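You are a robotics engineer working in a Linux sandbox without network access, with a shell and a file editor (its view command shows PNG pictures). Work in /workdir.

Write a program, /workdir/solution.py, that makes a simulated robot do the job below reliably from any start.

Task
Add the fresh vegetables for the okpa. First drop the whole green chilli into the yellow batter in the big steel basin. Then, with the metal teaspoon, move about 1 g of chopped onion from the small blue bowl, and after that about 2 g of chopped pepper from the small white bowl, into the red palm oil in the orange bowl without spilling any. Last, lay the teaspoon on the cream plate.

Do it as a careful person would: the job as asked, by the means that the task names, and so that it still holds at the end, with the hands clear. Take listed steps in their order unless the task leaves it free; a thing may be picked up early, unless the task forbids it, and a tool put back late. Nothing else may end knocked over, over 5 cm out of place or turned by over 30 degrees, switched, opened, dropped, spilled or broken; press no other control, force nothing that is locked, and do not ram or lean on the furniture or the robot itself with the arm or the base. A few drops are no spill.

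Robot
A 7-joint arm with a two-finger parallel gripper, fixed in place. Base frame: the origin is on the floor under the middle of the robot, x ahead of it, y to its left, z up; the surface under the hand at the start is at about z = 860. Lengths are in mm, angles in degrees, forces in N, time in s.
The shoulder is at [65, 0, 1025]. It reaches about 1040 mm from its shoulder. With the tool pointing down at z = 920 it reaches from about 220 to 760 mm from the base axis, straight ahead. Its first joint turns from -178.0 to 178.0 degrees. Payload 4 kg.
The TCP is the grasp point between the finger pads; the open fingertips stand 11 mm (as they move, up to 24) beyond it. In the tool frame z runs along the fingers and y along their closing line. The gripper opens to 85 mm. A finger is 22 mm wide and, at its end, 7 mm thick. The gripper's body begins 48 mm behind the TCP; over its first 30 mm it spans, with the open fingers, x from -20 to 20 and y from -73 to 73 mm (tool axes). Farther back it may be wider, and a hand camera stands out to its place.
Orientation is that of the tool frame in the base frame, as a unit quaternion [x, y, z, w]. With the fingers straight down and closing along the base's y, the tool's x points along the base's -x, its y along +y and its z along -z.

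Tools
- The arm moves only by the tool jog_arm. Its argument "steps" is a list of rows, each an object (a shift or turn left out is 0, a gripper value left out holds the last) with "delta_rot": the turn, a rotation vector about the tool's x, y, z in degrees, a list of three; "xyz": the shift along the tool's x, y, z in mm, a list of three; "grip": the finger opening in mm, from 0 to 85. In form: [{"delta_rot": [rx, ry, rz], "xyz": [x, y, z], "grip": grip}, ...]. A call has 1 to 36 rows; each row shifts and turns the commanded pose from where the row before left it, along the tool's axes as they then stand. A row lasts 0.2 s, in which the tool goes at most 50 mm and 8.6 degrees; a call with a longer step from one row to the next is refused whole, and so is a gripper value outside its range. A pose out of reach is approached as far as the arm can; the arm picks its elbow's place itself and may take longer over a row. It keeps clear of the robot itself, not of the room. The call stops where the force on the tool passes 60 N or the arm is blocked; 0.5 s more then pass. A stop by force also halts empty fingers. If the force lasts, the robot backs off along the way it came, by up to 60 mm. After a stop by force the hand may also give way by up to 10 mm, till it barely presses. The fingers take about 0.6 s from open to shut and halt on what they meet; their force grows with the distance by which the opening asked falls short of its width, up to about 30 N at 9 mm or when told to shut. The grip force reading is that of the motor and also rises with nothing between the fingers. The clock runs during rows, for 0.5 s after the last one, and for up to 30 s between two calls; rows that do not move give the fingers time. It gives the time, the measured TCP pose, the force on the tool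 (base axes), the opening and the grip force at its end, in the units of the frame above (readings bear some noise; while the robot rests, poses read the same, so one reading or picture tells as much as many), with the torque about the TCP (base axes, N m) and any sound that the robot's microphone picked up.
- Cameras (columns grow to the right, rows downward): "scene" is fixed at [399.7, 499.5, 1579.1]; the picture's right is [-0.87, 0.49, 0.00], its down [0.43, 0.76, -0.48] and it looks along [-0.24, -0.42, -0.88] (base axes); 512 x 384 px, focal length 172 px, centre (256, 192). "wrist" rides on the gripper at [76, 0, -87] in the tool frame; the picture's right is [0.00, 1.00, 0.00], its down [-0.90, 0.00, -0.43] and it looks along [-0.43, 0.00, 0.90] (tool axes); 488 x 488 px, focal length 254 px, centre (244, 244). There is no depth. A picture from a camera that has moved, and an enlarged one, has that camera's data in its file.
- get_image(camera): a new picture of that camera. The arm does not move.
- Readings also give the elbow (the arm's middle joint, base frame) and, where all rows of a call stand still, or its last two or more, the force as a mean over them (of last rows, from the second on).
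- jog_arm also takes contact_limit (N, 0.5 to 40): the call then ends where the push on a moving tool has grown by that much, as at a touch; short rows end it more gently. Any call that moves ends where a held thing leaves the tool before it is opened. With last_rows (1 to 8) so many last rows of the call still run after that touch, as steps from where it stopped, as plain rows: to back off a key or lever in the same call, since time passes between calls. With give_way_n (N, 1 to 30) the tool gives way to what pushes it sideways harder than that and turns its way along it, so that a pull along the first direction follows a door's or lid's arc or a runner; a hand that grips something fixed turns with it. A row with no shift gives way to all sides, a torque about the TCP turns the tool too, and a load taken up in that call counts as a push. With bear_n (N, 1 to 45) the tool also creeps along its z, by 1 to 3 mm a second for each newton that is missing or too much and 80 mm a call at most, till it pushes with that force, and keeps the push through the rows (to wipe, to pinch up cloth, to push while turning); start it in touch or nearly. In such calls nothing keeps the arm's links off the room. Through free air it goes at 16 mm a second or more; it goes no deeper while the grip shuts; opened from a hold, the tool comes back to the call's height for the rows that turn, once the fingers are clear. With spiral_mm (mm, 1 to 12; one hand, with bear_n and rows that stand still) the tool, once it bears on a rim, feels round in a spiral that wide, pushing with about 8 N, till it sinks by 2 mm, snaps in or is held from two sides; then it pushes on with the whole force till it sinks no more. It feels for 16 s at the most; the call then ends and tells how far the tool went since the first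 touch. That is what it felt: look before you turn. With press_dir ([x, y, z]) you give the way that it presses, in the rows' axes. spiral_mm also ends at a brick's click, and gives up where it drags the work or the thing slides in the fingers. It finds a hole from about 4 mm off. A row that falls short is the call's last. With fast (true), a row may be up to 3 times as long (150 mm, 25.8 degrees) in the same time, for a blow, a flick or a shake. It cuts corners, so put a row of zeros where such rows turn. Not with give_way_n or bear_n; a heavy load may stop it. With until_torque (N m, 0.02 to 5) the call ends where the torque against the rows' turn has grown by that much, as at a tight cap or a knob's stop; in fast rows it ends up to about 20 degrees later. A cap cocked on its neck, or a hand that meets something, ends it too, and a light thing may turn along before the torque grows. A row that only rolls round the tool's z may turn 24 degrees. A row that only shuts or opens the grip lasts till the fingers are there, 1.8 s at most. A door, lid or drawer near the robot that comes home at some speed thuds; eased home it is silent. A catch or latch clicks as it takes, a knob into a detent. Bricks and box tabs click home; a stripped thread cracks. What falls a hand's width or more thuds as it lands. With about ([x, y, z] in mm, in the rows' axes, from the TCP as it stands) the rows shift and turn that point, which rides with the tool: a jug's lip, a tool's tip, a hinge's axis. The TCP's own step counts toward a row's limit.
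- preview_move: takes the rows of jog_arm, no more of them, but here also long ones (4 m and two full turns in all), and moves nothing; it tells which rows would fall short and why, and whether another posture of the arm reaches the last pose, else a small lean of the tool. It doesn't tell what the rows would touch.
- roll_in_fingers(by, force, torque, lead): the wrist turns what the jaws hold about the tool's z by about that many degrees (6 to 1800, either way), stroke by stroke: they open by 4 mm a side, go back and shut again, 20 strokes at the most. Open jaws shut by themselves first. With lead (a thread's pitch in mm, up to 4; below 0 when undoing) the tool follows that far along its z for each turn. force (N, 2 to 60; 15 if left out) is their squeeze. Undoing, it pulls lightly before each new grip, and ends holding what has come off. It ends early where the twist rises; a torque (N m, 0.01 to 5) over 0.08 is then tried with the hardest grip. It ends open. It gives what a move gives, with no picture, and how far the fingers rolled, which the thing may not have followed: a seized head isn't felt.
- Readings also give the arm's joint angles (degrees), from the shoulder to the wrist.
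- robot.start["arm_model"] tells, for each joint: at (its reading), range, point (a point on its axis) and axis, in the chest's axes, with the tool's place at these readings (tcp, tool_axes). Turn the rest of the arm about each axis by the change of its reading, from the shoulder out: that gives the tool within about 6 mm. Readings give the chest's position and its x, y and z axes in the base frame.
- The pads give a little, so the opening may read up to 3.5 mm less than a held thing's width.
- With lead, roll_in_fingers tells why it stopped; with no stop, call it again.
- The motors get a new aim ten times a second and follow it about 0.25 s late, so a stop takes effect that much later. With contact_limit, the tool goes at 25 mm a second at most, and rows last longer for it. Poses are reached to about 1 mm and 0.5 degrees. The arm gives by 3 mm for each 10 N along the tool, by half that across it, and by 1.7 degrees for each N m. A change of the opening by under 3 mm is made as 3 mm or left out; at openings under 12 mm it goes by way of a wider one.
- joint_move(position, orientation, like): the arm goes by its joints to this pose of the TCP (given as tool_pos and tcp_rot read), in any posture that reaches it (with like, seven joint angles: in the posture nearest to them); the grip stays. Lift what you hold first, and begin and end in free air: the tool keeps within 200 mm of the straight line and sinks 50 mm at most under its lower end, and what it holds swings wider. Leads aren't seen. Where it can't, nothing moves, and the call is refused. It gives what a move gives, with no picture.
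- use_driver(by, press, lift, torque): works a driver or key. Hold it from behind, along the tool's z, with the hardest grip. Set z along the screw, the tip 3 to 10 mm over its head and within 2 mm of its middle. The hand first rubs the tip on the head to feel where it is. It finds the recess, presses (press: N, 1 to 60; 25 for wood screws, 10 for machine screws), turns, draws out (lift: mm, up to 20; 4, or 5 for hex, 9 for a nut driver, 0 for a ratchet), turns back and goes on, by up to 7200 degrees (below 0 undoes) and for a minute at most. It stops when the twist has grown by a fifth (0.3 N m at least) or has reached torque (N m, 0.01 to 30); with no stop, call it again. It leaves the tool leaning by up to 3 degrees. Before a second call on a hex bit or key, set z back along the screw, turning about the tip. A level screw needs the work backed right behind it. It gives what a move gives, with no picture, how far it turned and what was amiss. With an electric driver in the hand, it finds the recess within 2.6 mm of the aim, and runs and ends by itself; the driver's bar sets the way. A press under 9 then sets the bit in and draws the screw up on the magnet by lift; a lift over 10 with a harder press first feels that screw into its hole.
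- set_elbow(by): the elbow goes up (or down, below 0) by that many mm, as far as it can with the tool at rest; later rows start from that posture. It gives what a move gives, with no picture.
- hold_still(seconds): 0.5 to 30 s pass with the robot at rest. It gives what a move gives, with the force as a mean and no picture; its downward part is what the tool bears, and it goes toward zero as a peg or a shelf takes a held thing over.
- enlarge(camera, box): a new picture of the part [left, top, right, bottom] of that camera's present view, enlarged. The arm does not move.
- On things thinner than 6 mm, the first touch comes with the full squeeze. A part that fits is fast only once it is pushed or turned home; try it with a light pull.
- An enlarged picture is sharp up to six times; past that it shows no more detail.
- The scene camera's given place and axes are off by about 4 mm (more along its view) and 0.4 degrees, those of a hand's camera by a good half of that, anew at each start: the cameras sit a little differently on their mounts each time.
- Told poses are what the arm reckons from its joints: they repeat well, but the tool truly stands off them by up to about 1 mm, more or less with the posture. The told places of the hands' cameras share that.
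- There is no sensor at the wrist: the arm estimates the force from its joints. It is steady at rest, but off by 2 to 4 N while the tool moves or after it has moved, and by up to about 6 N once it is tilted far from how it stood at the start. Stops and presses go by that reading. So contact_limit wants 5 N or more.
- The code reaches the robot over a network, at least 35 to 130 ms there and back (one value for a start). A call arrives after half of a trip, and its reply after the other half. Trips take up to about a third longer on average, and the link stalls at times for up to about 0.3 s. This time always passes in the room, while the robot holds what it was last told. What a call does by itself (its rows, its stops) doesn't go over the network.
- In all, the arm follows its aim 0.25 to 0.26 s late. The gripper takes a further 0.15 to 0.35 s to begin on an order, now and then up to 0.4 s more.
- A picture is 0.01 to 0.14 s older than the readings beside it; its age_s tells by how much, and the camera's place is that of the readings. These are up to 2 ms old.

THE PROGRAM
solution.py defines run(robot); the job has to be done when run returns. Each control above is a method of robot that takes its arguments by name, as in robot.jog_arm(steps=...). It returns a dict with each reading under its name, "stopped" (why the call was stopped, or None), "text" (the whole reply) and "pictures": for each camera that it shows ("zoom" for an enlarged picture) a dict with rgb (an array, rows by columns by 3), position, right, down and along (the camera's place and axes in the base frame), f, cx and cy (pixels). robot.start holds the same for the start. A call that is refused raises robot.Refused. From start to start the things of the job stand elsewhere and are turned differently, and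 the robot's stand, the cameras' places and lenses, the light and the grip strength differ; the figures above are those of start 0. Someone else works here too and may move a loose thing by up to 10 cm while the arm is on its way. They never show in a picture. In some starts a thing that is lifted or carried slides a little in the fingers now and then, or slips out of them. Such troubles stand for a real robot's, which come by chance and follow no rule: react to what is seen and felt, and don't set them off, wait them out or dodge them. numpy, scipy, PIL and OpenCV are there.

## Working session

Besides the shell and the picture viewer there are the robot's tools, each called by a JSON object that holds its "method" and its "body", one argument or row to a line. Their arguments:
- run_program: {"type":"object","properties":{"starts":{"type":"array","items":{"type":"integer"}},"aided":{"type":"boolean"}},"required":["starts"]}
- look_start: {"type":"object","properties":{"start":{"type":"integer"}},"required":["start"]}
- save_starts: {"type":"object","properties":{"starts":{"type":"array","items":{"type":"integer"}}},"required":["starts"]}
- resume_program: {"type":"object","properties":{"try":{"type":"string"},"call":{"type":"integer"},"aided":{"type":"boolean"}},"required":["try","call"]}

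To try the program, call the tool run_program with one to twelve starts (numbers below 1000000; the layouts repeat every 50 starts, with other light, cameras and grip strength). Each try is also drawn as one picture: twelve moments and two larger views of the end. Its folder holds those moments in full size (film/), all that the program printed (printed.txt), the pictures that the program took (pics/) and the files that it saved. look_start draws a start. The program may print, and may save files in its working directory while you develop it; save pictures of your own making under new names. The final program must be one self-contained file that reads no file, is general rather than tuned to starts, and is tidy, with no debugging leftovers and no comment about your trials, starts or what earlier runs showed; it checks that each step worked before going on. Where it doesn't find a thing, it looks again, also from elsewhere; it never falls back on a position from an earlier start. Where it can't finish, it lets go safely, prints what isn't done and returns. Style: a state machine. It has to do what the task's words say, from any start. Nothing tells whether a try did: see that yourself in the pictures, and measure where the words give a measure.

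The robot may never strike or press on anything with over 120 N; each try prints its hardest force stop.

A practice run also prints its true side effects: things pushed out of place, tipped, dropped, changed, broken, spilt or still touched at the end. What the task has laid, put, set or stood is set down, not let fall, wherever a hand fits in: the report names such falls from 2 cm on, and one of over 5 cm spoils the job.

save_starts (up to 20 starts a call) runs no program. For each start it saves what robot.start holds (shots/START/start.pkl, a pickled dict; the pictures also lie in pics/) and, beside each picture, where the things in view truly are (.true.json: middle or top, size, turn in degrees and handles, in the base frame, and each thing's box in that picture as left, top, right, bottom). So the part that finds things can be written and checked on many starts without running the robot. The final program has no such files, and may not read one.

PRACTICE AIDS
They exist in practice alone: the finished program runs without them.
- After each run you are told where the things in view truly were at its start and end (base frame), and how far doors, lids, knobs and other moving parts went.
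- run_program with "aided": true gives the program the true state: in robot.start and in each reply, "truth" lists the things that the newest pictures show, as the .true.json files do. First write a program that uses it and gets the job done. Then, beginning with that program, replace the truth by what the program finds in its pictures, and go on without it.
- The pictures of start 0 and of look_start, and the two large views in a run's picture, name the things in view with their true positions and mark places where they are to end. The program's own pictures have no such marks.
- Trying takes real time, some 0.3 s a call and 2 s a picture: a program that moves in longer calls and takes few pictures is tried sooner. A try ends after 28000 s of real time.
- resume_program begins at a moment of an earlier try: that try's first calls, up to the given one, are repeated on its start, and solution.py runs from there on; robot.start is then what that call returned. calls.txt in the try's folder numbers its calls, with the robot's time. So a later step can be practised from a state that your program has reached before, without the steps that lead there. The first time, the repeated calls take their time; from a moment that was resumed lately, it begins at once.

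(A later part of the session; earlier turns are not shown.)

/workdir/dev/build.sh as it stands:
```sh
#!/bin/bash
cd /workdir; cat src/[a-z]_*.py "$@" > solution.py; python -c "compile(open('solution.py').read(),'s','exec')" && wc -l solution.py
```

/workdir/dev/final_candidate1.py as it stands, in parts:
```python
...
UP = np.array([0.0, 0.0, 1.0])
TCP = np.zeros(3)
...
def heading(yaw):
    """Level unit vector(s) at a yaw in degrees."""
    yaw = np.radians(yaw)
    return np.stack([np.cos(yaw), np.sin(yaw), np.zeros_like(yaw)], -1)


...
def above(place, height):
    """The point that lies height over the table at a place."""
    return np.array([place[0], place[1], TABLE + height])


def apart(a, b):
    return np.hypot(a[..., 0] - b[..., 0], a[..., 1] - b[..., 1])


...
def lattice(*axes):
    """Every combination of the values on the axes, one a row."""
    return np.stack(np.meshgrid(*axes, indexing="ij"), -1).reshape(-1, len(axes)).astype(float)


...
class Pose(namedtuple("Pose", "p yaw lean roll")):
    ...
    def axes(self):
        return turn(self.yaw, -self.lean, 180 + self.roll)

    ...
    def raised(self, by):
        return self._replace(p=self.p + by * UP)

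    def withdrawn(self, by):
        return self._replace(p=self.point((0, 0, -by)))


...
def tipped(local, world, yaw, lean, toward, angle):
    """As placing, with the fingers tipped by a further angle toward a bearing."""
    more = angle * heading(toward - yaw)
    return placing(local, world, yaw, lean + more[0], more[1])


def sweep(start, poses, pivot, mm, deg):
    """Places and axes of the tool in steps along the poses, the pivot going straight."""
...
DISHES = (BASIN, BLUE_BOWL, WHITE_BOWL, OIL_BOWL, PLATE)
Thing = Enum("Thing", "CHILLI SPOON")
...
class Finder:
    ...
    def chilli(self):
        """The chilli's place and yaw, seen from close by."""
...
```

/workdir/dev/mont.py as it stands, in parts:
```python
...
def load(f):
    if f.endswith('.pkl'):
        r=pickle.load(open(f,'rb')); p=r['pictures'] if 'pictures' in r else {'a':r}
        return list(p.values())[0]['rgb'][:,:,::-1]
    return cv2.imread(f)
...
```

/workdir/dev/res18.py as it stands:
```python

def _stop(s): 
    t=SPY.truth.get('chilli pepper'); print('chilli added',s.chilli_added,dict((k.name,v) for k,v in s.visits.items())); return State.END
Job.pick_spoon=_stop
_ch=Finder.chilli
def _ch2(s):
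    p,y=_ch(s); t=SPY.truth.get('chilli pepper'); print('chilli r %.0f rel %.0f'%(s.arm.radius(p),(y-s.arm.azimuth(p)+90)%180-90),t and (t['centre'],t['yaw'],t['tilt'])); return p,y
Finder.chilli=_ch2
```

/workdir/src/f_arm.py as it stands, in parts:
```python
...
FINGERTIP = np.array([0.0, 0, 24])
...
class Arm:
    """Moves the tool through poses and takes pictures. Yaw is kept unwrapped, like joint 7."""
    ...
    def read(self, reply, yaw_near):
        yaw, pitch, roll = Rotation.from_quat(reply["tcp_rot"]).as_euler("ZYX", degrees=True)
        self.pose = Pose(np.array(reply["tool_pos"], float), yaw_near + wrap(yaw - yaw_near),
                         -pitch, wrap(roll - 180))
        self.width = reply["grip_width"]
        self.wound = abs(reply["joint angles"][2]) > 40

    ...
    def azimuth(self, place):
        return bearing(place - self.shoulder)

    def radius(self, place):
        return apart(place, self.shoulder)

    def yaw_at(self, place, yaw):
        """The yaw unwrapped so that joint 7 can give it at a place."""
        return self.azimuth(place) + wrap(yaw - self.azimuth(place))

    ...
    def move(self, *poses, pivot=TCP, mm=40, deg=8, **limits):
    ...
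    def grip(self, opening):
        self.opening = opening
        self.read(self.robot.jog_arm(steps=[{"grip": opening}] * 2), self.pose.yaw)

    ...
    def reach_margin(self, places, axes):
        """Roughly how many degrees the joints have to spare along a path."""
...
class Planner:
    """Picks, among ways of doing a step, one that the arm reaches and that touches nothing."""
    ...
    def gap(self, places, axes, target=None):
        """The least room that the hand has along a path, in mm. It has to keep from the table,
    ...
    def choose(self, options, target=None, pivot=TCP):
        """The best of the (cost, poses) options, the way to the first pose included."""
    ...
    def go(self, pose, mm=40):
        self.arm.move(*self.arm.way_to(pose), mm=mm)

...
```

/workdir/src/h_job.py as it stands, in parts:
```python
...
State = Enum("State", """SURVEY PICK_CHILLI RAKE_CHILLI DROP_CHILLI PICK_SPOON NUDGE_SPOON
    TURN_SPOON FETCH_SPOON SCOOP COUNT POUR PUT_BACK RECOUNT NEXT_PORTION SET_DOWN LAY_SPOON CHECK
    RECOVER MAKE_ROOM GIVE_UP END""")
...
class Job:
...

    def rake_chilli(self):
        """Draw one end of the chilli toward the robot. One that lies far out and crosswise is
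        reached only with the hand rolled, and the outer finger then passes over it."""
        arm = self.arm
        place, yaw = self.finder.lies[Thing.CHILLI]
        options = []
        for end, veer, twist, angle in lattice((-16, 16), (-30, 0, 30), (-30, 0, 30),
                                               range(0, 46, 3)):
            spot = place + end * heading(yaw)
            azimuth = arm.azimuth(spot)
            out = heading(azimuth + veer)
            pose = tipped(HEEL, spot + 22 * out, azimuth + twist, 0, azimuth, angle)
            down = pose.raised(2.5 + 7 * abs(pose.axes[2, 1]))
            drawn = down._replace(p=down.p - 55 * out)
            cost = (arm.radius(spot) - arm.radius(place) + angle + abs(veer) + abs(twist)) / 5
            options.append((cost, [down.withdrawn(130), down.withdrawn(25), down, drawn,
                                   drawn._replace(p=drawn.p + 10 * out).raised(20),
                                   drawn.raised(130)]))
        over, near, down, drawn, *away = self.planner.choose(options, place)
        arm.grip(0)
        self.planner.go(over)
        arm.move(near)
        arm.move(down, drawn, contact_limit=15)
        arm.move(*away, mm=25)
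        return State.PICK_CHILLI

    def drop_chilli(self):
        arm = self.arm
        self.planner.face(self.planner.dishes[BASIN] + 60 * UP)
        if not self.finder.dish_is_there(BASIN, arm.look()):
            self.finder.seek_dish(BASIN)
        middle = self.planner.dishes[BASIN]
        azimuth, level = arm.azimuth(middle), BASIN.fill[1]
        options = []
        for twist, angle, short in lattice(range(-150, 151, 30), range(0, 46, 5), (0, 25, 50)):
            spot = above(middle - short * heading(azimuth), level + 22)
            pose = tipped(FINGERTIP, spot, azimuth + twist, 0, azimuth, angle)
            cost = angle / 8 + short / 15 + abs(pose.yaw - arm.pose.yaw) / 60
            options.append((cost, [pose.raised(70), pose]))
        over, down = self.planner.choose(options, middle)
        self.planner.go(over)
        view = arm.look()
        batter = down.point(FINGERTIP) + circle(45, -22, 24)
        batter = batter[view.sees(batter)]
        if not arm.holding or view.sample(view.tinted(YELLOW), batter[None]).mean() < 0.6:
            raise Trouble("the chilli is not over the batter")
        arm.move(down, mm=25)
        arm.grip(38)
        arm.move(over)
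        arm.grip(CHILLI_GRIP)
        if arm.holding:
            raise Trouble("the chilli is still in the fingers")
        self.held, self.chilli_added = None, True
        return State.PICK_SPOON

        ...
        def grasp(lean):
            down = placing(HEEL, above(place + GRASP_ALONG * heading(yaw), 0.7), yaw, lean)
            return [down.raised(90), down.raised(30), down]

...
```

```bash
cd /workdir; sed -n 1,90p runs/125_start40/log.txt | cut -c1-170; cat > dev/r1.py <<'E'
exec(open('/workdir/dev/load.py').read())
a=Arm.__new__(Arm); a.shoulder=np.array([60.,0,1025]); P=Planner(a)
for d,c in zip(DISHES,[(672,561),(344,542),(462,356),(594,255),(668,-63)]): P.dishes[d]=above(c,0)
for place,yaw in (((515,669),-119),((504,683),-152),((503,698),158)):
  place=above(place,0); print(place,yaw)
  for skew,end,angle in lattice((-18,0,18),(0,180),range(16,36,4)):
    pose=tipped(FINGERTIP,place,a.yaw_at(place,yaw+end+skew),0,a.azimuth(place),angle)
    lift=0.7+abs(pose.axes[2,:2])@(11,14)
    poses=[pose.raised(130),pose.raised(lift+30),pose.raised(lift)]
    w=sweep(poses[0],poses,TCP,8,4)
    print(skew,end,angle,'twist %.0f roll %.0f lean %.0f reach %.1f gap %.1f gap(no target) %.1f'%(pose.yaw-a.azimuth(place),pose.roll,pose.lean,a.reach_margin(*w),P.gap(*w,place),P.gap(*w)))
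E
python dev/r1.py
```

```text
  #1 picture
SURVEY load 0 []
  #2 t2.9 rows 8 [ 393  222 1186] 123 9 0 F [0 1 0] w 85.0 j [23 13 -4 95]  
  #3 joint_move t4.5 [ 21  13  -7  67  -8 101  94] None
  #5 t7.9 rows 12 [ 521 -101 1225] 84 12 -7 F [0 1 1] w 85.0 j [-16  20   9 103]  
  #6 picture
  #7 picture
  #9 t10.6 rows 8 [ 504  159 1228] 115 11 -7 F [0 0 2] w 85.0 j [ 10  20  -1 100]  
  #10 picture
  #11 picture
  #13 t14.0 rows 8 [ 353  368 1227] 148 12 -8 F [1 0 2] w 85.0 j [ 35  21 -14  98]  
  #14 picture
  #15 picture
  #17 t17.1 rows 10 [ 112  468 1227] -179 12 -8 F [2 2 1] w 85.0 j [ 62  22 -24  95]  
  #18 picture
  #19 picture
  #20 picture
    fit_spoon r-8 q0.62 err [ 554.5 -452.1   -7. ] tilt 0
    fit_spoon r-9 q0.41 err [  83.  -168.2   -7. ] tilt 0
    fit_spoon r-7 q0.41 err [  83.2 -168.2   -7. ] tilt 0
    fit_spoon r-9 q0.30 err [  85.7 -169.6   -7. ] tilt 0
    fit_spoon r15 q0.31 err [  87.1 -160.    -7. ] tilt 0
    fit_spoon r5 q0.21 err [  82.6 -163.2   -7. ] tilt 0
    fit_spoon r13 q0.48 err [ 501.2 -376.2   -7. ] tilt 0
    fit_spoon r-7 q0.32 err [ -32.4 -141.2   -7. ] tilt 0
    fit_spoon r10 q0.33 err [  88.3 -166.2   -7. ] tilt 0
    fit_spoon r3 q0.24 err [  64.  -158.9   -7. ] tilt 0
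    fit_spoon r-0 q0.20 err [  47.8 -205.1   -7. ] tilt 0
    fit_spoon r0 q0.00 err [ 289. -305.   -7.] tilt 0
    fit_spoon r11 q0.69 err [ 0.5 -0.7 -7. ] tilt 0
    fit_spoon r10 q0.69 err [ 0.5 -0.7 -7. ] tilt 0
    fit_spoon r-0 q0.64 err [ 2.3 -1.  -7. ] tilt 0
    fit_spoon r2 q0.64 err [ 0.8  0.2 -7. ] tilt 0
    fit_spoon r0 q0.69 err [ 1.2  0.7 -7. ] tilt 0
    fit_spoon r9 q0.32 err [222.2  63.9  -7. ] tilt 0
    fit_spoon r2 q0.47 err [211.5 -31.   -7. ] tilt 0
    fit_spoon r4 q0.47 err [211.3 -31.1  -7. ] tilt 0
    fit_spoon r11 q0.39 err [212.  -31.2  -7. ] tilt 0
    fit_spoon r12 q0.42 err [201.6 -14.6  -7. ] tilt 0
    fit_spoon r-8 q0.39 err [215.  -29.7  -7. ] tilt 0
    fit_spoon r11 q0.29 err [202.7 -20.8  -7. ] tilt 0
    fit_spoon r0 q0.64 err [ 2.3 -1.  -7. ] tilt 0
    fit_spoon r10 q0.69 err [ 0.5 -0.7 -7. ] tilt 0
    fit_spoon r0 q0.64 err [ 2.3 -1.  -7. ] tilt 0
    fit_spoon r1 q0.64 err [ 0.9  0.2 -7. ] tilt 0
    fit_spoon r1 q0.69 err [ 1.1  0.7 -7. ] tilt 0
    fit_spoon r-9 q0.39 err [237.5 -67.1  -7. ] tilt 0
    fit_spoon r4 q0.64 err [ 0.6  0.2 -7. ] tilt 0
    fit_spoon r11 q0.69 err [ 0.5 -0.7 -7. ] tilt 0
    fit_spoon r0 q0.64 err [ 2.3 -1.  -7. ] tilt 0
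    fit_spoon r2 q0.64 err [ 0.9  0.1 -7. ] tilt 0
    fit_spoon r0 q0.69 err [ 1.1  0.7 -7. ] tilt 0
    fit_spoon r0 q0.54 err [266.7 384.9  -7. ] tilt 0
    fit_spoon r2 q0.54 err [265.8 386.   -7. ] tilt 0
    fit_spoon r0 q0.00 err [307. 433.  -7.] tilt 0
    fit_spoon r-11 q0.43 err [-234.3  -10.1   -7. ] tilt 0
    fit_spoon r-12 q0.47 err [-233.7   -6.3   -7. ] tilt 0
    fit_spoon r3 q0.12 err [-235.5  -10.4   -7. ] tilt 0
    fit_spoon r2 q0.09 err [-234.8   -9.    -7. ] tilt 0
    fit_spoon r1 q0.69 err [ 1.1  0.7 -7. ] tilt 0
    fit_spoon r10 q0.69 err [ 0.6 -0.7 -7. ] tilt 0
    fit_spoon r0 q0.64 err [ 2.3 -1.  -7. ] tilt 0
    fit_spoon r4 q0.64 err [ 0.6  0.1 -7. ] tilt 0
    fit_spoon r0 q0.69 err [ 1.1  0.7 -7. ] tilt 0
    fit_spoon r5 q0.40 err [ 84.9 146.6  -7. ] tilt 0
    fit_spoon r-9 q0.36 err [ 89.7 145.6  -7. ] tilt 0
    fit_spoon r-4 q0.45 err [ 85.7 148.4  -7. ] tilt 0
    fit_spoon r6 q0.40 err [ 85.  146.6  -7. ] tilt 0
    fit_spoon r12 q0.23 err [-50.2  10.5  -7. ] tilt 0
    fit_spoon r-4 q0.38 err [-15.8  93.2  -7. ] tilt 0
    fit_spoon r-14 q0.38 err [-288.1    9.4   -7. ] tilt 0
    fit_spoon r8 q0.48 err [-185.2  304.2   -7. ] tilt 0
    fit_spoon r8 q0.48 err [-185.1  304.1   -7. ] tilt 0
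    fit_spoon r-12 q0.43 err [-202.2  318.9   -7. ] tilt 0
    fit_spoon r-12 q0.43 err [-202.3  318.9   -7. ] tilt 0
    fit_spoon r-8 q0.47 err [-260.4  372.1   -7. ] tilt 0
    fit_spoon r-9 q0.47 err [-260.4  372.    -7. ] tilt 0
    fit_spoon r-11 q0.29 err [-293.2   12.3   -7. ] tilt 0
    fit_spoon r6 q0.23 err [-146.4   25.7   -7. ] tilt 0
    fit_spoon r8 q0.16 err [-328.7    3.6   -7. ] tilt 0
    fit_spoon r4 q0.24 err [-160.9   19.9   -7. ] tilt 0
PICK_CHILLI load 0 []
  #21 t40.4 rows 2 [ 111  468 1227] -179 12 -7 F [1 1 1] w 28.1 j [ 62  22 -24  94]  
  #23 t44.7 rows 16 [ 444  549 1161] 87 18 -3 F [-1  3  2] w 28.1 j [51 42  0 34]  
  #24 picture
RAKE_CHILLI load 0 []
  #26 t46.7 rows 2 [ 443  549 1161] 87 19 -4 F [-1  2  2] w 0.0 j [51 42  0 34]  
  #27 t49.1 rows 5 [ 471  671 1006] 88 23 -13 F [ 0 -1  2] w 0.0 j [60 52  3 27]  
  #28 t50.3 rows 3 [497 712 915] 88 23 -13 F [ 0 -2  4] w 0.0 j [59 65  3 27]  
  #29 t55.0 rows 3 [473 673 887] 88 23 -13 F [ 0 -1  3] w 0.0 j [60 56  4 28]  
[515. 669. 860.] -119
-18.0 0.0 16.0 twist 167 roll -4 lean -16 reach -21.0 gap -19.5 gap(no target) -19.5
-18.0 0.0 20.0 twist 167 roll -4 lean -20 reach -9.4 gap -18.4 gap(no target) -18.4
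-18.0 0.0 24.0 twist 167 roll -5 lean -23 reach 2.2 gap -17.6 gap(no target) -17.6
-18.0 0.0 28.0 twist 167 roll -6 lean -27 reach 13.7 gap -15.8 gap(no target) -15.8
-18.0 0.0 32.0 twist 167 roll -7 lean -31 reach 25.2 gap -14.1 gap(no target) -14.1
-18.0 180.0 16.0 twist -13 roll 4 lean 16 reach -21.0 gap -19.5 gap(no target) -19.5
-18.0 180.0 20.0 twist -13 roll 4 lean 20 reach -9.4 gap -18.4 gap(no target) -18.4
-18.0 180.0 24.0 twist -13 roll 5 lean 23 reach 2.2 gap -17.6 gap(no target) -17.6
-18.0 180.0 28.0 twist -13 roll 6 lean 27 reach 13.7 gap -15.8 gap(no target) -15.8
-18.0 180.0 32.0 twist -13 roll 7 lean 31 reach 25.2 gap -14.1 gap(no target) -14.1
0.0 0.0 16.0 twist -175 roll 1 lean -16 reach -21.0 gap -23.5 gap(no target) -23.5
0.0 0.0 20.0 twist -175 roll 2 lean -20 reach -9.3 gap -22.1 gap(no target) -22.1
0.0 0.0 24.0 twist -175 roll 2 lean -24 reach 2.3 gap -20.0 gap(no target) -20.0
0.0 0.0 28.0 twist -175 roll 3 lean -28 reach 13.9 gap -18.3 gap(no target) -18.3
0.0 0.0 32.0 twist -175 roll 3 lean -32 reach 25.4 gap -17.3 gap(no target) -17.3
0.0 180.0 16.0 twist 5 roll -1 lean 16 reach -21.0 gap -23.5 gap(no target) -23.5
0.0 180.0 20.0 twist 5 roll -2 lean 20 reach -9.3 gap -22.1 gap(no target) -22.1
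0.0 180.0 24.0 twist 5 roll -2 lean 24 reach 2.3 gap -20.0 gap(no target) -20.0
0.0 180.0 28.0 twist 5 roll -3 lean 28 reach 13.9 gap -18.3 gap(no target) -18.3
0.0 180.0 32.0 twist 5 roll -3 lean 32 reach 25.4 gap -17.3 gap(no target) -17.3
18.0 0.0 16.0 twist -157 roll 6 lean -15 reach -21.0 gap -18.9 gap(no target) -18.9
18.0 0.0 20.0 twist -157 roll 8 lean -18 reach -9.5 gap -18.6 gap(no target) -18.6
18.0 0.0 24.0 twist -157 roll 9 lean -22 reach 2.0 gap -18.4 gap(no target) -18.4
18.0 0.0 28.0 twist -157 roll 11 lean -26 reach 13.5 gap -17.9 gap(no target) -17.9
18.0 0.0 32.0 twist -157 roll 13 lean -29 reach 24.7 gap -16.7 gap(no target) -16.7
18.0 180.0 16.0 twist 23 roll -6 lean 15 reach -21.0 gap -18.9 gap(no target) -18.9
18.0 180.0 20.0 twist 23 roll -8 lean 18 reach -9.5 gap -18.6 gap(no target) -18.6
18.0 180.0 24.0 twist 23 roll -9 lean 22 reach 2.0 gap -18.4 gap(no target) -18.4
18.0 180.0 28.0 twist 23 roll -11 lean 26 reach 13.5 gap -17.9 gap(no target) -17.9
18.0 180.0 32.0 twist 23 roll -13 lean 29 reach 24.7 gap -16.7 gap(no target) -16.7
[504. 683. 860.] -152
-18.0 0.0 16.0 twist 133 roll -12 lean -11 reach -23.7 gap 9.5 gap(no target) 9.5
-18.0 0.0 20.0 twist 133 roll -15 lean -14 reach -12.2 gap 10.6 gap(no target) 10.6
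-18.0 0.0 24.0 twist 133 roll -18 lean -16 reach -0.8 gap 11.2 gap(no target) 11.2
-18.0 0.0 28.0 twist 133 roll -20 lean -19 reach 10.4 gap 11.9 gap(no target) 11.9
-18.0 0.0 32.0 twist 133 roll -23 lean -22 reach 21.5 gap 12.1 gap(no target) 12.1
-18.0 180.0 16.0 twist -47 roll 12 lean 11 reach -23.7 gap 9.5 gap(no target) 9.5
-18.0 180.0 20.0 twist -47 roll 15 lean 14 reach -12.2 gap 10.6 gap(no target) 10.6
-18.0 180.0 24.0 twist -47 roll 18 lean 16 reach -0.8 gap 11.2 gap(no target) 11.2
-18.0 180.0 28.0 twist -47 roll 20 lean 19 reach 10.4 gap 11.9 gap(no target) 11.9
-18.0 180.0 32.0 twist -47 roll 23 lean 22 reach 21.5 gap 12.1 gap(no target) 12.1
0.0 0.0 16.0 twist 151 roll -8 lean -14 reach -23.6 gap -0.1 gap(no target) -0.1
0.0 0.0 20.0 twist 151 roll -10 lean -17 reach -12.1 gap 0.7 gap(no target) 0.7
0.0 0.0 24.0 twist 151 roll -12 lean -21 reach -0.7 gap 1.7 gap(no target) 1.7
0.0 0.0 28.0 twist 151 roll -14 lean -24 reach 10.7 gap 2.5 gap(no target) 2.5
0.0 0.0 32.0 twist 151 roll -16 lean -28 reach 21.9 gap 3.2 gap(no target) 3.2
0.0 180.0 16.0 twist -29 roll 8 lean 14 reach -23.6 gap -0.1 gap(no target) -0.1
0.0 180.0 20.0 twist -29 roll 10 lean 17 reach -12.1 gap 0.7 gap(no target) 0.7
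0.0 180.0 24.0 twist -29 roll 12 lean 21 reach -0.7 gap 1.7 gap(no target) 1.7
0.0 180.0 28.0 twist -29 roll 14 lean 24 reach 10.7 gap 2.5 gap(no target) 2.5
0.0 180.0 32.0 twist -29 roll 16 lean 28 reach 21.9 gap 3.2 gap(no target) 3.2
18.0 0.0 16.0 twist 169 roll -3 lean -16 reach -23.6 gap -6.1 gap(no target) -6.1
18.0 0.0 20.0 twist 169 roll -4 lean -20 reach -12.0 gap -5.1 gap(no target) -5.1
18.0 0.0 24.0 twist 169 roll -5 lean -24 reach -0.4 gap -4.3 gap(no target) -4.3
18.0 0.0 28.0 twist 169 roll -5 lean -27 reach 11.2 gap -3.1 gap(no target) -3.1
18.0 0.0 32.0 twist 169 roll -6 lean -31 reach 22.6 gap -1.8 gap(no target) -1.8
18.0 180.0 16.0 twist -11 roll 3 lean 16 reach -23.6 gap -6.1 gap(no target) -6.1
18.0 180.0 20.0 twist -11 roll 4 lean 20 reach -12.0 gap -5.1 gap(no target) -5.1
18.0 180.0 24.0 twist -11 roll 5 lean 24 reach -0.4 gap -4.3 gap(no target) -4.3
18.0 180.0 28.0 twist -11 roll 5 lean 27 reach 11.2 gap -3.1 gap(no target) -3.1
18.0 180.0 32.0 twist -11 roll 6 lean 31 reach 22.6 gap -1.8 gap(no target) -1.8
[503. 698. 860.] 158
-18.0 0.0 16.0 twist 82 roll -16 lean 2 reach -29.2 gap 9.2 gap(no target) 9.2
-18.0 0.0 20.0 twist 82 roll -20 lean 3 reach -17.6 gap 8.0 gap(no target) 8.0
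-18.0 0.0 24.0 twist 82 roll -24 lean 3 reach -5.9 gap 6.7 gap(no target) 6.7
-18.0 0.0 28.0 twist 82 roll -28 lean 4 reach 5.6 gap 5.7 gap(no target) 5.7
-18.0 0.0 32.0 twist 82 roll -32 lean 4 reach 17.1 gap 5.2 gap(no target) 5.2
-18.0 180.0 16.0 twist -98 roll 16 lean -2 reach -29.2 gap 0.1 gap(no target) 0.1
-18.0 180.0 20.0 twist -98 roll 20 lean -3 reach -17.6 gap -2.8 gap(no target) -2.8
-18.0 180.0 24.0 twist -98 roll 24 lean -3 reach -5.9 gap -6.4 gap(no target) -6.4
-18.0 180.0 28.0 twist -98 roll 28 lean -4 reach 5.6 gap -10.8 gap(no target) -10.8
-18.0 180.0 32.0 twist -98 roll 32 lean -4 reach 17.1 gap -15.7 gap(no target) -15.7
0.0 0.0 16.0 twist 100 roll -16 lean -3 reach -29.2 gap 13.0 gap(no target) 13.0
0.0 0.0 20.0 twist 100 roll -20 lean -4 reach -17.6 gap 12.1 gap(no target) 12.1
0.0 0.0 24.0 twist 100 roll -24 lean -4 reach -6.0 gap 10.8 gap(no target) 10.8
0.0 0.0 28.0 twist 100 roll -28 lean -5 reach 5.6 gap 9.3 gap(no target) 9.3
0.0 0.0 32.0 twist 100 roll -31 lean -6 reach 17.0 gap 7.5 gap(no target) 7.5
0.0 180.0 16.0 twist -80 roll 16 lean 3 reach -29.2 gap 6.9 gap(no target) 6.9
0.0 180.0 20.0 twist -80 roll 20 lean 4 reach -17.6 gap 6.4 gap(no target) 6.4
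0.0 180.0 24.0 twist -80 roll 24 lean 4 reach -6.0 gap 5.3 gap(no target) 5.3
0.0 180.0 28.0 twist -80 roll 28 lean 5 reach 5.6 gap 3.5 gap(no target) 3.5
0.0 180.0 32.0 twist -80 roll 31 lean 6 reach 17.0 gap 1.0 gap(no target) 1.0
18.0 0.0 16.0 twist 118 roll -14 lean -8 reach -29.3 gap 20.1 gap(no target) 20.1
18.0 0.0 20.0 twist 118 roll -18 lean -10 reach -17.8 gap 19.9 gap(no target) 19.9
18.0 0.0 24.0 twist 118 roll -21 lean -11 reach -6.3 gap 19.3 gap(no target) 19.3
18.0 0.0 28.0 twist 118 roll -25 lean -13 reach 5.1 gap 18.4 gap(no target) 18.4
18.0 0.0 32.0 twist 118 roll -28 lean -15 reach 16.2 gap 17.1 gap(no target) 17.1
18.0 180.0 16.0 twist -62 roll 14 lean 8 reach -29.3 gap 10.7 gap(no target) 10.7
18.0 180.0 20.0 twist -62 roll 18 lean 10 reach -17.8 gap 12.0 gap(no target) 12.0
18.0 180.0 24.0 twist -62 roll 21 lean 11 reach -6.3 gap 12.8 gap(no target) 12.8
18.0 180.0 28.0 twist -62 roll 25 lean 13 reach 5.1 gap 12.9 gap(no target) 12.9
18.0 180.0 32.0 twist -62 roll 28 lean 15 reach 16.2 gap 12.5 gap(no target) 12.5
```

```bash
cd /workdir; python - <<'E'
p='src/h_job.py'; s=open(p).read()
a=s.index('    def rake_chilli(self):'); b=s.index('    def drop_chilli(self):')
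s=s[:a]+'''    def rake_chilli(self):
        """Push the chilli sideways into the open. Next to a dish the hand has no room, and far
        out it has to roll so much that the outer finger passes over the chilli."""
        arm = self.arm
        place, yaw = self.finder.lies[Thing.CHILLI]
        options = []
        for side, veer, length, end, angle in lattice((-90, 90), (-25, 0, 25), (30, 55, 80),
                                                      (0, 180), range(0, 41, 4)):
            way = heading(yaw + side + veer)
            pose = tipped(FINGERTIP, place - 32 * way, arm.yaw_at(place, yaw + side + end), 0,
                          arm.azimuth(place), angle)
            down = pose.raised(2 + abs(pose.axes[2, :2]) @ (11, 14))
            pushed = down._replace(p=down.p + (length + 12) * way)
            cost = self.crowding(place + length * way) + (length + abs(veer) + 2 * angle) / 8
            options.append((cost, [down.withdrawn(130), down.withdrawn(25), down, pushed,
                                   pushed._replace(p=pushed.p - 10 * way + 20 * UP),
                                   pushed.raised(130)]))
        over, near, down, pushed, *away = self.planner.choose(options, place)
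        arm.grip(18)
        self.planner.go(over)
        arm.move(near)
        arm.move(down, pushed, contact_limit=15)
        self.finder.lies[Thing.CHILLI] = place + pushed.p - down.p, yaw
        arm.move(*away, mm=25)
        return State.PICK_CHILLI

    def crowding(self, place):
        """By how many mm a place is too far out or too near the dishes for an upright grasp."""
        return max(self.arm.radius(place) - 720, 0) + sum(
            max(rim + top - apart(place, at), 0)
            for dish, at in self.planner.dishes.items() for rim, top in dish.wall[-1:])

'''+s[b:]
open(p,'w').write(s)
E
dev/build.sh dev/hooks.py dev/trace.py dev/res18.py; awk 'length>100' src/*.py
```

```text
1902 solution.py
```

{"method": "run_program", "body": {
  "starts": [40,90,140],
  "aided": true
}}

```text
start 40: the program ran to its end; ended at 157 s after 109 calls; force stops 0; side effects: none; picture: runs/126_start40/film.png
truly, at the start (base frame, mm): chilli pepper middle [503.0, 698.0, 866.0], turned 158.0 degrees; steel basin middle [672.0, 561.0, 910.0], turned -45.0 degrees; teaspoon middle [305.0, 253.0, 867.0], turned 99.0 degrees; blue bowl middle [344.0, 542.0, 884.0], turned 171.0 degrees; orange bowl middle [594.0, 255.0, 893.0], turned -45.0 degrees; white bowl middle [462.0, 356.0, 884.0], turned 135.0 degrees; cream plate middle [668.0, -63.0, 879.0], turned 58.0 degrees
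truly, at the end (base frame, mm): chilli pepper middle [671.0, 564.0, 870.0], turned 169.0 degrees; steel basin middle [672.0, 561.0, 910.0], turned -45.0 degrees; teaspoon middle [305.0, 253.0, 867.0], turned 99.0 degrees; blue bowl middle [344.0, 542.0, 884.0], turned 171.0 degrees; orange bowl middle [594.0, 255.0, 893.0], turned -45.0 degrees; white bowl middle [462.0, 356.0, 884.0], turned 135.0 degrees; cream plate middle [668.0, -63.0, 879.0], turned 58.0 degrees; lime middle [915.0, 774.0, 877.0], turned 85.0 degrees; aluminium kettle middle [871.0, 275.0, 986.0], turned 116.0 degrees; lime middle [887.0, 820.0, 876.0], turned 30.0 degrees; lime middle [956.0, 755.0, 877.0], turned 156.0 degrees; kettle lid middle [889.0, 238.0, 1004.0], turned 116.0 degrees; lime middle [840.0, 878.0, 877.0], turned -24.0 degrees; lime middle [995.0, 733.0, 875.0], turned -120.0 degrees; small green bowl middle [346.0, 785.0, 878.0], turned -45.0 degrees; blender cord middle [807.0, 918.0, 868.0]
truly, parts that move: top counter drawer slides from 0 (shut) to 475 (open) mm: 0 at the start, 0 to 0 on the way, 0 at the end
chilli r 828 rel -80 ([503.0, 698.0, 866.0], 158.0, 28)
RAKE_CHILLI: no clear way was found
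chilli r 827 rel -79 ([503.0, 698.0, 866.0], 158.0, 28)
RAKE_CHILLI: no clear way was found
chilli r 828 rel -79 ([503.0, 698.0, 866.0], 158.0, 28)
PICK_CHILLI: the fingers missed the chilli
chilli r 828 rel -53 ([506.0, 696.0, 866.0], -176.0, 28)
RAKE_CHILLI: no clear way was found
chilli r 828 rel -53 ([506.0, 696.0, 866.0], -176.0, 28)
PICK_CHILLI: the fingers missed the chilli
chilli r 826 rel -65 ([507.0, 695.0, 866.0], 173.0, 28)
RAKE_CHILLI: no clear way was found
chilli r 827 rel -64 ([507.0, 695.0, 866.0], 173.0, 28)
RAKE_CHILLI: no clear way was found
chilli r 827 rel -64 ([507.0, 695.0, 866.0], 173.0, 28)
chilli added True {'SURVEY': 1, 'PICK_CHILLI': 8, 'RAKE_CHILLI': 5, 'MAKE_ROOM': 5, 'RECOVER': 2, 'DROP_CHILLI': 1, 'PICK_SPOON': 1}
onion: about 0.00 g of 1 g in the oil
pepper: about 0.00 g of 2 g in the oil
Not done: the onion is not all in the oil; the pepper is not all in the oil; the teaspoon was not seen on the plate

start 90: the program ran to its end; ended at 216 s after 163 calls; force stops 0; side effects: none; picture: runs/126_start90/film.png
truly, at the start (base frame, mm): chilli pepper middle [504.0, 698.0, 866.0], turned 158.0 degrees; steel basin middle [672.0, 561.0, 910.0], turned -45.0 degrees; teaspoon middle [305.0, 252.0, 867.0], turned 99.0 degrees; blue bowl middle [344.0, 542.0, 884.0], turned 171.0 degrees; orange bowl middle [594.0, 255.0, 893.0], turned -45.0 degrees; white bowl middle [462.0, 356.0, 884.0], turned 135.0 degrees; cream plate middle [668.0, -64.0, 879.0], turned 58.0 degrees
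truly, at the end (base frame, mm): chilli pepper middle [510.0, 711.0, 866.0], turned 168.0 degrees; steel basin middle [672.0, 561.0, 910.0], turned -45.0 degrees; teaspoon middle [305.0, 252.0, 867.0], turned 99.0 degrees; blue bowl middle [344.0, 542.0, 884.0], turned 171.0 degrees; orange bowl middle [594.0, 255.0, 893.0], turned -45.0 degrees; white bowl middle [462.0, 356.0, 884.0], turned 135.0 degrees; small green bowl middle [346.0, 785.0, 878.0], turned -45.0 degrees; ladle middle [325.0, 962.0, 904.0], turned -37.0 degrees; chilli pepper middle [475.0, 955.0, 866.0], turned -23.0 degrees; wrapped seasoning cube middle [301.0, 870.0, 865.0], turned 36.0 degrees; wrapped seasoning cube middle [276.0, 834.0, 865.0], turned -33.0 degrees; wrapped seasoning cube middle [269.0, 870.0, 865.0], turned 5.0 degrees; wrapped seasoning cube middle [226.0, 870.0, 865.0], turned -12.0 degrees; chilli pepper middle [518.0, 1042.0, 867.0], turned -14.0 degrees; blender cord middle [808.0, 918.0, 868.0]; onion middle [431.0, 1082.0, 899.0], turned 65.0 degrees
chilli r 829 rel -80 ([504.0, 698.0, 866.0], 158.0, 28)
RAKE_CHILLI: no clear way was found
chilli r 830 rel -80 ([504.0, 698.0, 866.0], 158.0, 28)
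RAKE_CHILLI: no clear way was found
chilli r 829 rel -80 ([504.0, 698.0, 866.0], 158.0, 28)
PICK_CHILLI: the fingers missed the chilli
chilli r 833 rel -56 ([504.0, 698.0, 866.0], -178.0, 28)
RAKE_CHILLI: no clear way was found
chilli r 833 rel -56 ([504.0, 698.0, 866.0], -178.0, 28)
PICK_CHILLI: the fingers missed the chilli
chilli r 836 rel -67 ([507.0, 703.0, 866.0], 167.0, 31)
RAKE_CHILLI: no clear way was found
chilli r 838 rel -68 ([507.0, 703.0, 866.0], 167.0, 31)
RAKE_CHILLI: no clear way was found
chilli r 837 rel -68 ([507.0, 703.0, 866.0], 167.0, 31)
PICK_CHILLI: stopped in row 3: the held thing left the tool; the commanded pose is now the measured one
chilli r 838 rel -62 ([506.0, 703.0, 866.0], 175.0, 28)
RAKE_CHILLI: no clear way was found
chilli r 838 rel -62 ([506.0, 703.0, 866.0], 175.0, 28)
PICK_CHILLI: the fingers missed the chilli
chilli r 843 rel -78 ([509.0, 708.0, 866.0], 161.0, 28)
RAKE_CHILLI: no clear way was found
chilli r 842 rel -77 ([509.0, 708.0, 866.0], 161.0, 28)
RAKE_CHILLI: no clear way was found
chilli r 842 rel -77 ([509.0, 708.0, 866.0], 161.0, 28)
PICK_CHILLI: the fingers missed the chilli
onion: about 0.00 g of 1 g in the oil
pepper: about 0.00 g of 2 g in the oil
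Not done: the chilli is not in the batter; the onion is not all in the oil; the pepper is not all in the oil; the teaspoon was not seen on the plate

start 140: the program ran to its end; ended at 92 s after 60 calls; force stops 0; side effects: none; picture: runs/126_start140/film.png
truly, at the start (base frame, mm): chilli pepper middle [503.0, 698.0, 866.0], turned 158.0 degrees; steel basin middle [672.0, 561.0, 910.0], turned -45.0 degrees; teaspoon middle [305.0, 253.0, 867.0], turned 99.0 degrees; blue bowl middle [344.0, 542.0, 884.0], turned 171.0 degrees; orange bowl middle [594.0, 255.0, 893.0], turned -45.0 degrees; white bowl middle [462.0, 356.0, 884.0], turned 135.0 degrees; cream plate middle [668.0, -63.0, 879.0], turned 58.0 degrees
truly, at the end (base frame, mm): chilli pepper middle [669.0, 565.0, 870.0], turned 169.0 degrees; steel basin middle [672.0, 561.0, 910.0], turned -45.0 degrees; teaspoon middle [305.0, 253.0, 867.0], turned 99.0 degrees; blue bowl middle [344.0, 542.0, 884.0], turned 171.0 degrees; orange bowl middle [594.0, 255.0, 893.0], turned -45.0 degrees; white bowl middle [462.0, 356.0, 884.0], turned 135.0 degrees; cream plate middle [668.0, -63.0, 879.0], turned 58.0 degrees; lime middle [915.0, 774.0, 877.0], turned 85.0 degrees; aluminium kettle middle [871.0, 275.0, 986.0], turned 116.0 degrees; lime middle [887.0, 820.0, 876.0], turned 30.0 degrees; lime middle [956.0, 755.0, 877.0], turned 156.0 degrees; kettle lid middle [889.0, 238.0, 1004.0], turned 116.0 degrees; lime middle [840.0, 878.0, 877.0], turned -24.0 degrees; lime middle [995.0, 733.0, 875.0], turned -120.0 degrees; small green bowl middle [346.0, 785.0, 878.0], turned -45.0 degrees; blender cord middle [807.0, 918.0, 868.0]
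truly, parts that move: top counter drawer slides from 0 (shut) to 475 (open) mm: 0 at the start, 0 to 0 on the way, 0 at the end
chilli r 827 rel -80 ([503.0, 698.0, 866.0], 158.0, 28)
RAKE_CHILLI: no clear way was found
chilli r 827 rel -80 ([503.0, 698.0, 866.0], 158.0, 28)
RAKE_CHILLI: no clear way was found
chilli r 827 rel -80 ([503.0, 698.0, 866.0], 158.0, 28)
chilli added True {'SURVEY': 1, 'PICK_CHILLI': 3, 'RAKE_CHILLI': 2, 'MAKE_ROOM': 2, 'DROP_CHILLI': 1, 'PICK_SPOON': 1}
onion: about 0.00 g of 1 g in the oil
pepper: about 0.00 g of 2 g in the oil
Not done: the onion is not all in the oil; the pepper is not all in the oil; the teaspoon was not seen on the plate
```

```bash
cd /workdir; grep -v fit_spoon runs/126_start140/log.txt | sed -n 18,60p | cut -c1-150; cat > dev/r2.py <<'E'
exec(open('/workdir/dev/load.py').read())
a=Arm.__new__(Arm); a.shoulder=np.array([60.,0,1025]); P=Planner(a)
for d,c in zip(DISHES,[(672,561),(344,542),(462,356),(594,255),(668,-63)]): P.dishes[d]=above(c,0)
place,yaw=above((503,698),0),158
for side, veer, length, end, angle in lattice((90,), (-25, 0, 25), (30, 80),(0, 180), range(24, 41, 4)):
    way = heading(yaw + side + veer)
    pose = tipped(FINGERTIP, place - 32 * way, a.yaw_at(place, yaw + side + end), 0, a.azimuth(place), angle)
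    down = pose.raised(2 + abs(pose.axes[2, :2]) @ (11, 14))
    pushed = down._replace(p=down.p + (length + 12) * way)
    poses=[down.withdrawn(130), down.withdrawn(25), down, pushed, pushed._replace(p=pushed.p - 10 * way + 20 * UP), pushed.raised(130)]
    w=sweep(poses[0],poses,TCP,8,4)
    print(veer,length,end,angle,'twist %.0f roll %.0f lean %.0f reach %.1f gap %.1f gap(no target) %.1f'%(pose.yaw-a.azimuth(place),pose.roll,pose.lean,a.reach_margin(*w),P.gap(*w,place),P.gap(*w)), [round(P.gap(q.p[None],q.axes[None])) for q in poses])
E
python dev/r2.py
```

```text
  #21 t43.2 rows 3 [ 112  396 1226] 172 10 0 F [1 0 1] w 85.3 j [ 47  19 -47  82]  
  #22 joint_move t45.0 [ 57  16 -29  56  -2 108  88] None
PICK_CHILLI load 0 []
  #23 t46.5 rows 2 [ 111  396 1227] 172 10 0 F [0 0 0] w 27.7 j [ 57  16 -29  88]  
  #25 t49.8 rows 13 [ 450  543 1160] 86 19 -3 F [0 0 1] w 27.7 j [49 42 -5 33]  
  #26 picture
RAKE_CHILLI load 0 []
MAKE_ROOM load 0 []
RECOVER load 0 []
  #28 t53.4 rows 2 [ 450  544 1160] 86 19 -3 F [0 0 0] w 27.7 j [49 42 -5 33]  
  #29 t55.8 rows 9 [ 292  325 1160] 86 9 0 F [0 0 0] w 27.7 j [43  6 -8 36]  
  #30 joint_move t56.6 [43  6 -8 81 -5 85 36] None
PICK_CHILLI load 0 []
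  #31 t57.6 rows 2 [ 293  325 1160] 86 10 0 F [0 1 0] w 27.7 j [43  6 -8 36]  
  #33 t59.7 rows 7 [ 446  547 1160] 87 18 -3 F [0 0 0] w 27.7 j [49 43 -8 32]  
  #34 picture
RAKE_CHILLI load 0 []
MAKE_ROOM load 0 []
RECOVER load 0 []
  #36 t63.2 rows 2 [ 446  546 1160] 87 18 -4 F [ 0  1 -1] w 27.7 j [49 43 -8 32]  
  #37 t65.8 rows 9 [ 290  327 1159] 87 10 0 F [1 1 1] w 27.7 j [ 41   6 -10  36]  
  #38 joint_move t66.6 [ 41   6 -10  80  -5  86  36] None
PICK_CHILLI load 0 []
  #39 t67.5 rows 2 [ 291  327 1160] 87 10 0 F [1 1 0] w 27.7 j [ 41   6 -10  36]  
  #41 t69.8 rows 7 [ 445  546 1157] 87 18 -3 F [ 0  0 -1] w 27.7 j [ 49  43 -10  32]  
  #42 picture
  #43 preview short
  #45 t74.3 rows 18 [ 505  684 1014] -4 14 26 F [1 1 1] w 27.7 j [ 57  56   3 -57]  
  #46 t75.5 rows 3 [504 684 922] -4 14 26 F [2 0 2] w 27.7 j [ 57  57   2 -56]  
  #47 picture
  #48 t77.4 rows 1 [504 683 892] -4 14 26 F [0 0 3] w 27.7 j [ 57  59   2 -56]  
  #49 t78.8 rows 2 [505 682 889] -4 14 26 F [1 1 2] w 12.2 j [ 57  59   2 -56]  
  #50 t81.3 rows 6 [ 505  685 1031] -4 14 26 F [ 2 -1  1] w 11.5 j [ 57  57   3 -57]  
DROP_CHILLI load 0 []
  #52 t83.6 rows 8 [ 506  470 1209] -17 19 14 F [ 0  2 -1] w 11.5 j [ 56  37  11 -62]  
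  #53 picture
    rim steel basin 0.86 [ 0.3 -0.4]
  #55 t86.6 rows 7 [ 664  552 1018] -17 15 25 F [ 0  0 -1] w 11.5 j [ 43  57   4 -55]  
  #56 picture
  #57 t88.1 rows 3 [664 553 948] -17 14 26 F [1 1 0] w 11.5 j [ 43  57   3 -53]  
  #58 t89.4 rows 2 [664 553 947] -17 14 26 F [2 1 0] w 38.2 j [ 43  57   3 -53]  
  #59 t90.6 rows 2 [ 663  552 1017] -17 15 25 F [1 0 1] w 38.2 j [ 43  56   4 -55]  
  #60 t92.1 rows 2 [ 663  552 1018] -17 15 26 F [1 0 1] w 10.1 j [ 43  56   4 -55]  
-25.0 30.0 0.0 24.0 twist -170 roll 4 lean -24 reach -3.5 gap -5.7 gap(no target) -5.7 [53, 3, -6, 4, 9, 68]
-25.0 30.0 0.0 28.0 twist -170 roll 5 lean -28 reach 7.6 gap -6.3 gap(no target) -6.3 [52, 2, -6, 5, 8, 68]
-25.0 30.0 0.0 32.0 twist -170 roll 6 lean -31 reach 18.5 gap -6.7 gap(no target) -6.7 [51, 1, -6, 1, 7, 68]
-25.0 30.0 0.0 36.0 twist -170 roll 6 lean -35 reach 29.0 gap -7.4 gap(no target) -7.4 [50, -1, -7, -7, 7, 69]
-25.0 30.0 0.0 40.0 twist -170 roll 7 lean -39 reach 36.7 gap -16.5 gap(no target) -16.5 [50, -3, -17, -17, 3, 69]
-25.0 30.0 180.0 24.0 twist 10 roll -4 lean 24 reach -3.5 gap -5.7 gap(no target) -5.7 [53, 3, -6, 4, 9, 68]
-25.0 30.0 180.0 28.0 twist 10 roll -5 lean 28 reach 7.6 gap -6.3 gap(no target) -6.3 [52, 2, -6, 5, 8, 68]
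-25.0 30.0 180.0 32.0 twist 10 roll -6 lean 31 reach 18.5 gap -6.7 gap(no target) -6.7 [51, 1, -6, 7, 7, 68]
-25.0 30.0 180.0 36.0 twist 10 roll -6 lean 35 reach 29.0 gap -6.7 gap(no target) -6.7 [50, -1, -6, 8, 7, 69]
-25.0 30.0 180.0 40.0 twist 10 roll -7 lean 39 reach 36.7 gap -6.1 gap(no target) -6.1 [50, -3, -4, 9, 7, 69]
-25.0 80.0 0.0 24.0 twist -170 roll 4 lean -24 reach -3.5 gap -5.7 gap(no target) -5.7 [53, 3, -6, 14, 26, 82]
-25.0 80.0 0.0 28.0 twist -170 roll 5 lean -28 reach 7.6 gap -6.3 gap(no target) -6.3 [52, 2, -6, 6, 26, 82]
-25.0 80.0 0.0 32.0 twist -170 roll 6 lean -31 reach 18.5 gap -6.7 gap(no target) -6.7 [51, 1, -6, -2, 18, 82]
-25.0 80.0 0.0 36.0 twist -170 roll 6 lean -35 reach 29.0 gap -11.4 gap(no target) -11.4 [50, -1, -7, -10, 9, 82]
-25.0 80.0 0.0 40.0 twist -170 roll 7 lean -39 reach 36.3 gap -20.1 gap(no target) -20.1 [50, -3, -17, -17, 0, 82]
-25.0 80.0 180.0 24.0 twist 10 roll -4 lean 24 reach -3.5 gap -5.7 gap(no target) -5.7 [53, 3, -6, 27, 26, 82]
-25.0 80.0 180.0 28.0 twist 10 roll -5 lean 28 reach 7.6 gap -6.3 gap(no target) -6.3 [52, 2, -6, 28, 28, 82]
-25.0 80.0 180.0 32.0 twist 10 roll -6 lean 31 reach 18.5 gap -6.7 gap(no target) -6.7 [51, 1, -6, 21, 29, 82]
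-25.0 80.0 180.0 36.0 twist 10 roll -6 lean 35 reach 29.0 gap -6.7 gap(no target) -6.7 [50, -1, -6, 13, 31, 82]
-25.0 80.0 180.0 40.0 twist 10 roll -7 lean 39 reach 36.3 gap -6.1 gap(no target) -6.1 [50, -3, -4, 5, 26, 82]
0.0 30.0 0.0 24.0 twist -170 roll 4 lean -24 reach -3.8 gap 0.1 gap(no target) 0.1 [65, 15, 8, 0, 9, 65]
0.0 30.0 0.0 28.0 twist -170 roll 5 lean -28 reach 7.4 gap 1.0 gap(no target) 1.0 [64, 13, 7, 1, 8, 65]
0.0 30.0 0.0 32.0 twist -170 roll 6 lean -31 reach 18.2 gap 1.4 gap(no target) 1.4 [64, 12, 1, 1, 7, 65]
0.0 30.0 0.0 36.0 twist -170 roll 6 lean -35 reach 28.8 gap -7.4 gap(no target) -7.4 [63, 11, -7, -7, 7, 65]
0.0 30.0 0.0 40.0 twist -170 roll 7 lean -39 reach 36.8 gap -16.5 gap(no target) -16.5 [61, 3, -17, -17, 3, 65]
0.0 30.0 180.0 24.0 twist 10 roll -4 lean 24 reach -3.8 gap 0.1 gap(no target) 0.1 [65, 15, 8, 0, 9, 65]
0.0 30.0 180.0 28.0 twist 10 roll -5 lean 28 reach 7.4 gap 1.0 gap(no target) 1.0 [64, 13, 7, 1, 8, 65]
0.0 30.0 180.0 32.0 twist 10 roll -6 lean 31 reach 18.2 gap 2.4 gap(no target) 2.4 [64, 12, 7, 2, 7, 65]
0.0 30.0 180.0 36.0 twist 10 roll -6 lean 35 reach 28.8 gap 3.5 gap(no target) 3.5 [63, 11, 8, 4, 7, 65]
0.0 30.0 180.0 40.0 twist 10 roll -7 lean 39 reach 36.8 gap 5.1 gap(no target) 5.1 [61, 10, 9, 7, 7, 65]
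0.0 80.0 0.0 24.0 twist -170 roll 4 lean -24 reach -3.8 gap -0.4 gap(no target) -0.4 [65, 15, 8, 4, 8, 60]
0.0 80.0 0.0 28.0 twist -170 roll 5 lean -28 reach 7.4 gap 0.9 gap(no target) 0.9 [64, 13, 7, 6, 9, 61]
0.0 80.0 0.0 32.0 twist -170 roll 6 lean -31 reach 18.2 gap 1.4 gap(no target) 1.4 [64, 12, 1, 1, 11, 61]
0.0 80.0 0.0 36.0 twist -170 roll 6 lean -35 reach 28.8 gap -7.4 gap(no target) -7.4 [63, 11, -7, -7, 12, 61]
0.0 80.0 0.0 40.0 twist -170 roll 7 lean -39 reach 36.2 gap -16.5 gap(no target) -16.5 [61, 3, -17, -17, 3, 61]
0.0 80.0 180.0 24.0 twist 10 roll -4 lean 24 reach -3.8 gap -0.4 gap(no target) -0.4 [65, 15, 8, 4, 8, 60]
0.0 80.0 180.0 28.0 twist 10 roll -5 lean 28 reach 7.4 gap 0.9 gap(no target) 0.9 [64, 13, 7, 6, 9, 61]
0.0 80.0 180.0 32.0 twist 10 roll -6 lean 31 reach 18.2 gap 2.5 gap(no target) 2.5 [64, 12, 7, 9, 11, 61]
0.0 80.0 180.0 36.0 twist 10 roll -6 lean 35 reach 28.8 gap 4.2 gap(no target) 4.2 [63, 11, 8, 13, 12, 61]
0.0 80.0 180.0 40.0 twist 10 roll -7 lean 39 reach 36.2 gap 6.4 gap(no target) 6.4 [61, 10, 9, 9, 14, 61]
25.0 30.0 0.0 24.0 twist -170 roll 4 lean -24 reach -3.6 gap -4.0 gap(no target) -4.0 [77, 26, 18, -4, 9, 61]
25.0 30.0 0.0 28.0 twist -170 roll 5 lean -28 reach 7.9 gap -3.1 gap(no target) -3.1 [77, 24, 10, -3, 8, 62]
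25.0 30.0 0.0 32.0 twist -170 roll 6 lean -31 reach 19.2 gap -1.8 gap(no target) -1.8 [75, 23, 1, -2, 7, 62]
25.0 30.0 0.0 36.0 twist -170 roll 6 lean -35 reach 30.4 gap -7.4 gap(no target) -7.4 [73, 13, -7, -7, 7, 62]
25.0 30.0 0.0 40.0 twist -170 roll 7 lean -39 reach 36.3 gap -16.5 gap(no target) -16.5 [72, 3, -17, -17, 3, 62]
25.0 30.0 180.0 24.0 twist 10 roll -4 lean 24 reach -3.6 gap -4.0 gap(no target) -4.0 [77, 26, 20, -4, 9, 61]
25.0 30.0 180.0 28.0 twist 10 roll -5 lean 28 reach 7.9 gap -3.1 gap(no target) -3.1 [77, 24, 20, -3, 8, 62]
25.0 30.0 180.0 32.0 twist 10 roll -6 lean 31 reach 19.2 gap -1.8 gap(no target) -1.8 [75, 23, 20, -2, 7, 62]
25.0 30.0 180.0 36.0 twist 10 roll -6 lean 35 reach 30.4 gap 0.2 gap(no target) 0.2 [73, 23, 17, 0, 7, 62]
25.0 30.0 180.0 40.0 twist 10 roll -7 lean 39 reach 36.3 gap 2.3 gap(no target) 2.3 [72, 23, 9, 3, 7, 62]
25.0 80.0 0.0 24.0 twist -170 roll 4 lean -24 reach -1.2 gap -22.3 gap(no target) -22.3 [77, 26, 18, -22, -14, 43]
25.0 80.0 0.0 28.0 twist -170 roll 5 lean -28 reach 9.9 gap -19.6 gap(no target) -19.6 [77, 24, 10, -20, -12, 44]
25.0 80.0 0.0 32.0 twist -170 roll 6 lean -31 reach 20.8 gap -16.0 gap(no target) -16.0 [75, 23, 1, -16, -10, 44]
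25.0 80.0 0.0 36.0 twist -170 roll 6 lean -35 reach 31.3 gap -13.3 gap(no target) -13.3 [73, 13, -7, -12, -7, 44]
25.0 80.0 0.0 40.0 twist -170 roll 7 lean -39 reach 36.3 gap -16.5 gap(no target) -16.5 [72, 3, -17, -17, -6, 44]
25.0 80.0 180.0 24.0 twist 10 roll -4 lean 24 reach -1.2 gap -22.3 gap(no target) -22.3 [77, 26, 20, -22, -14, 43]
25.0 80.0 180.0 28.0 twist 10 roll -5 lean 28 reach 9.9 gap -19.6 gap(no target) -19.6 [77, 24, 20, -20, -12, 44]
25.0 80.0 180.0 32.0 twist 10 roll -6 lean 31 reach 20.8 gap -16.0 gap(no target) -16.0 [75, 23, 20, -16, -10, 44]
25.0 80.0 180.0 36.0 twist 10 roll -6 lean 35 reach 31.3 gap -13.3 gap(no target) -13.3 [73, 23, 17, -12, -7, 44]
25.0 80.0 180.0 40.0 twist 10 roll -7 lean 39 reach 36.3 gap -9.9 gap(no target) -9.9 [72, 23, 9, -7, -6, 44]
```

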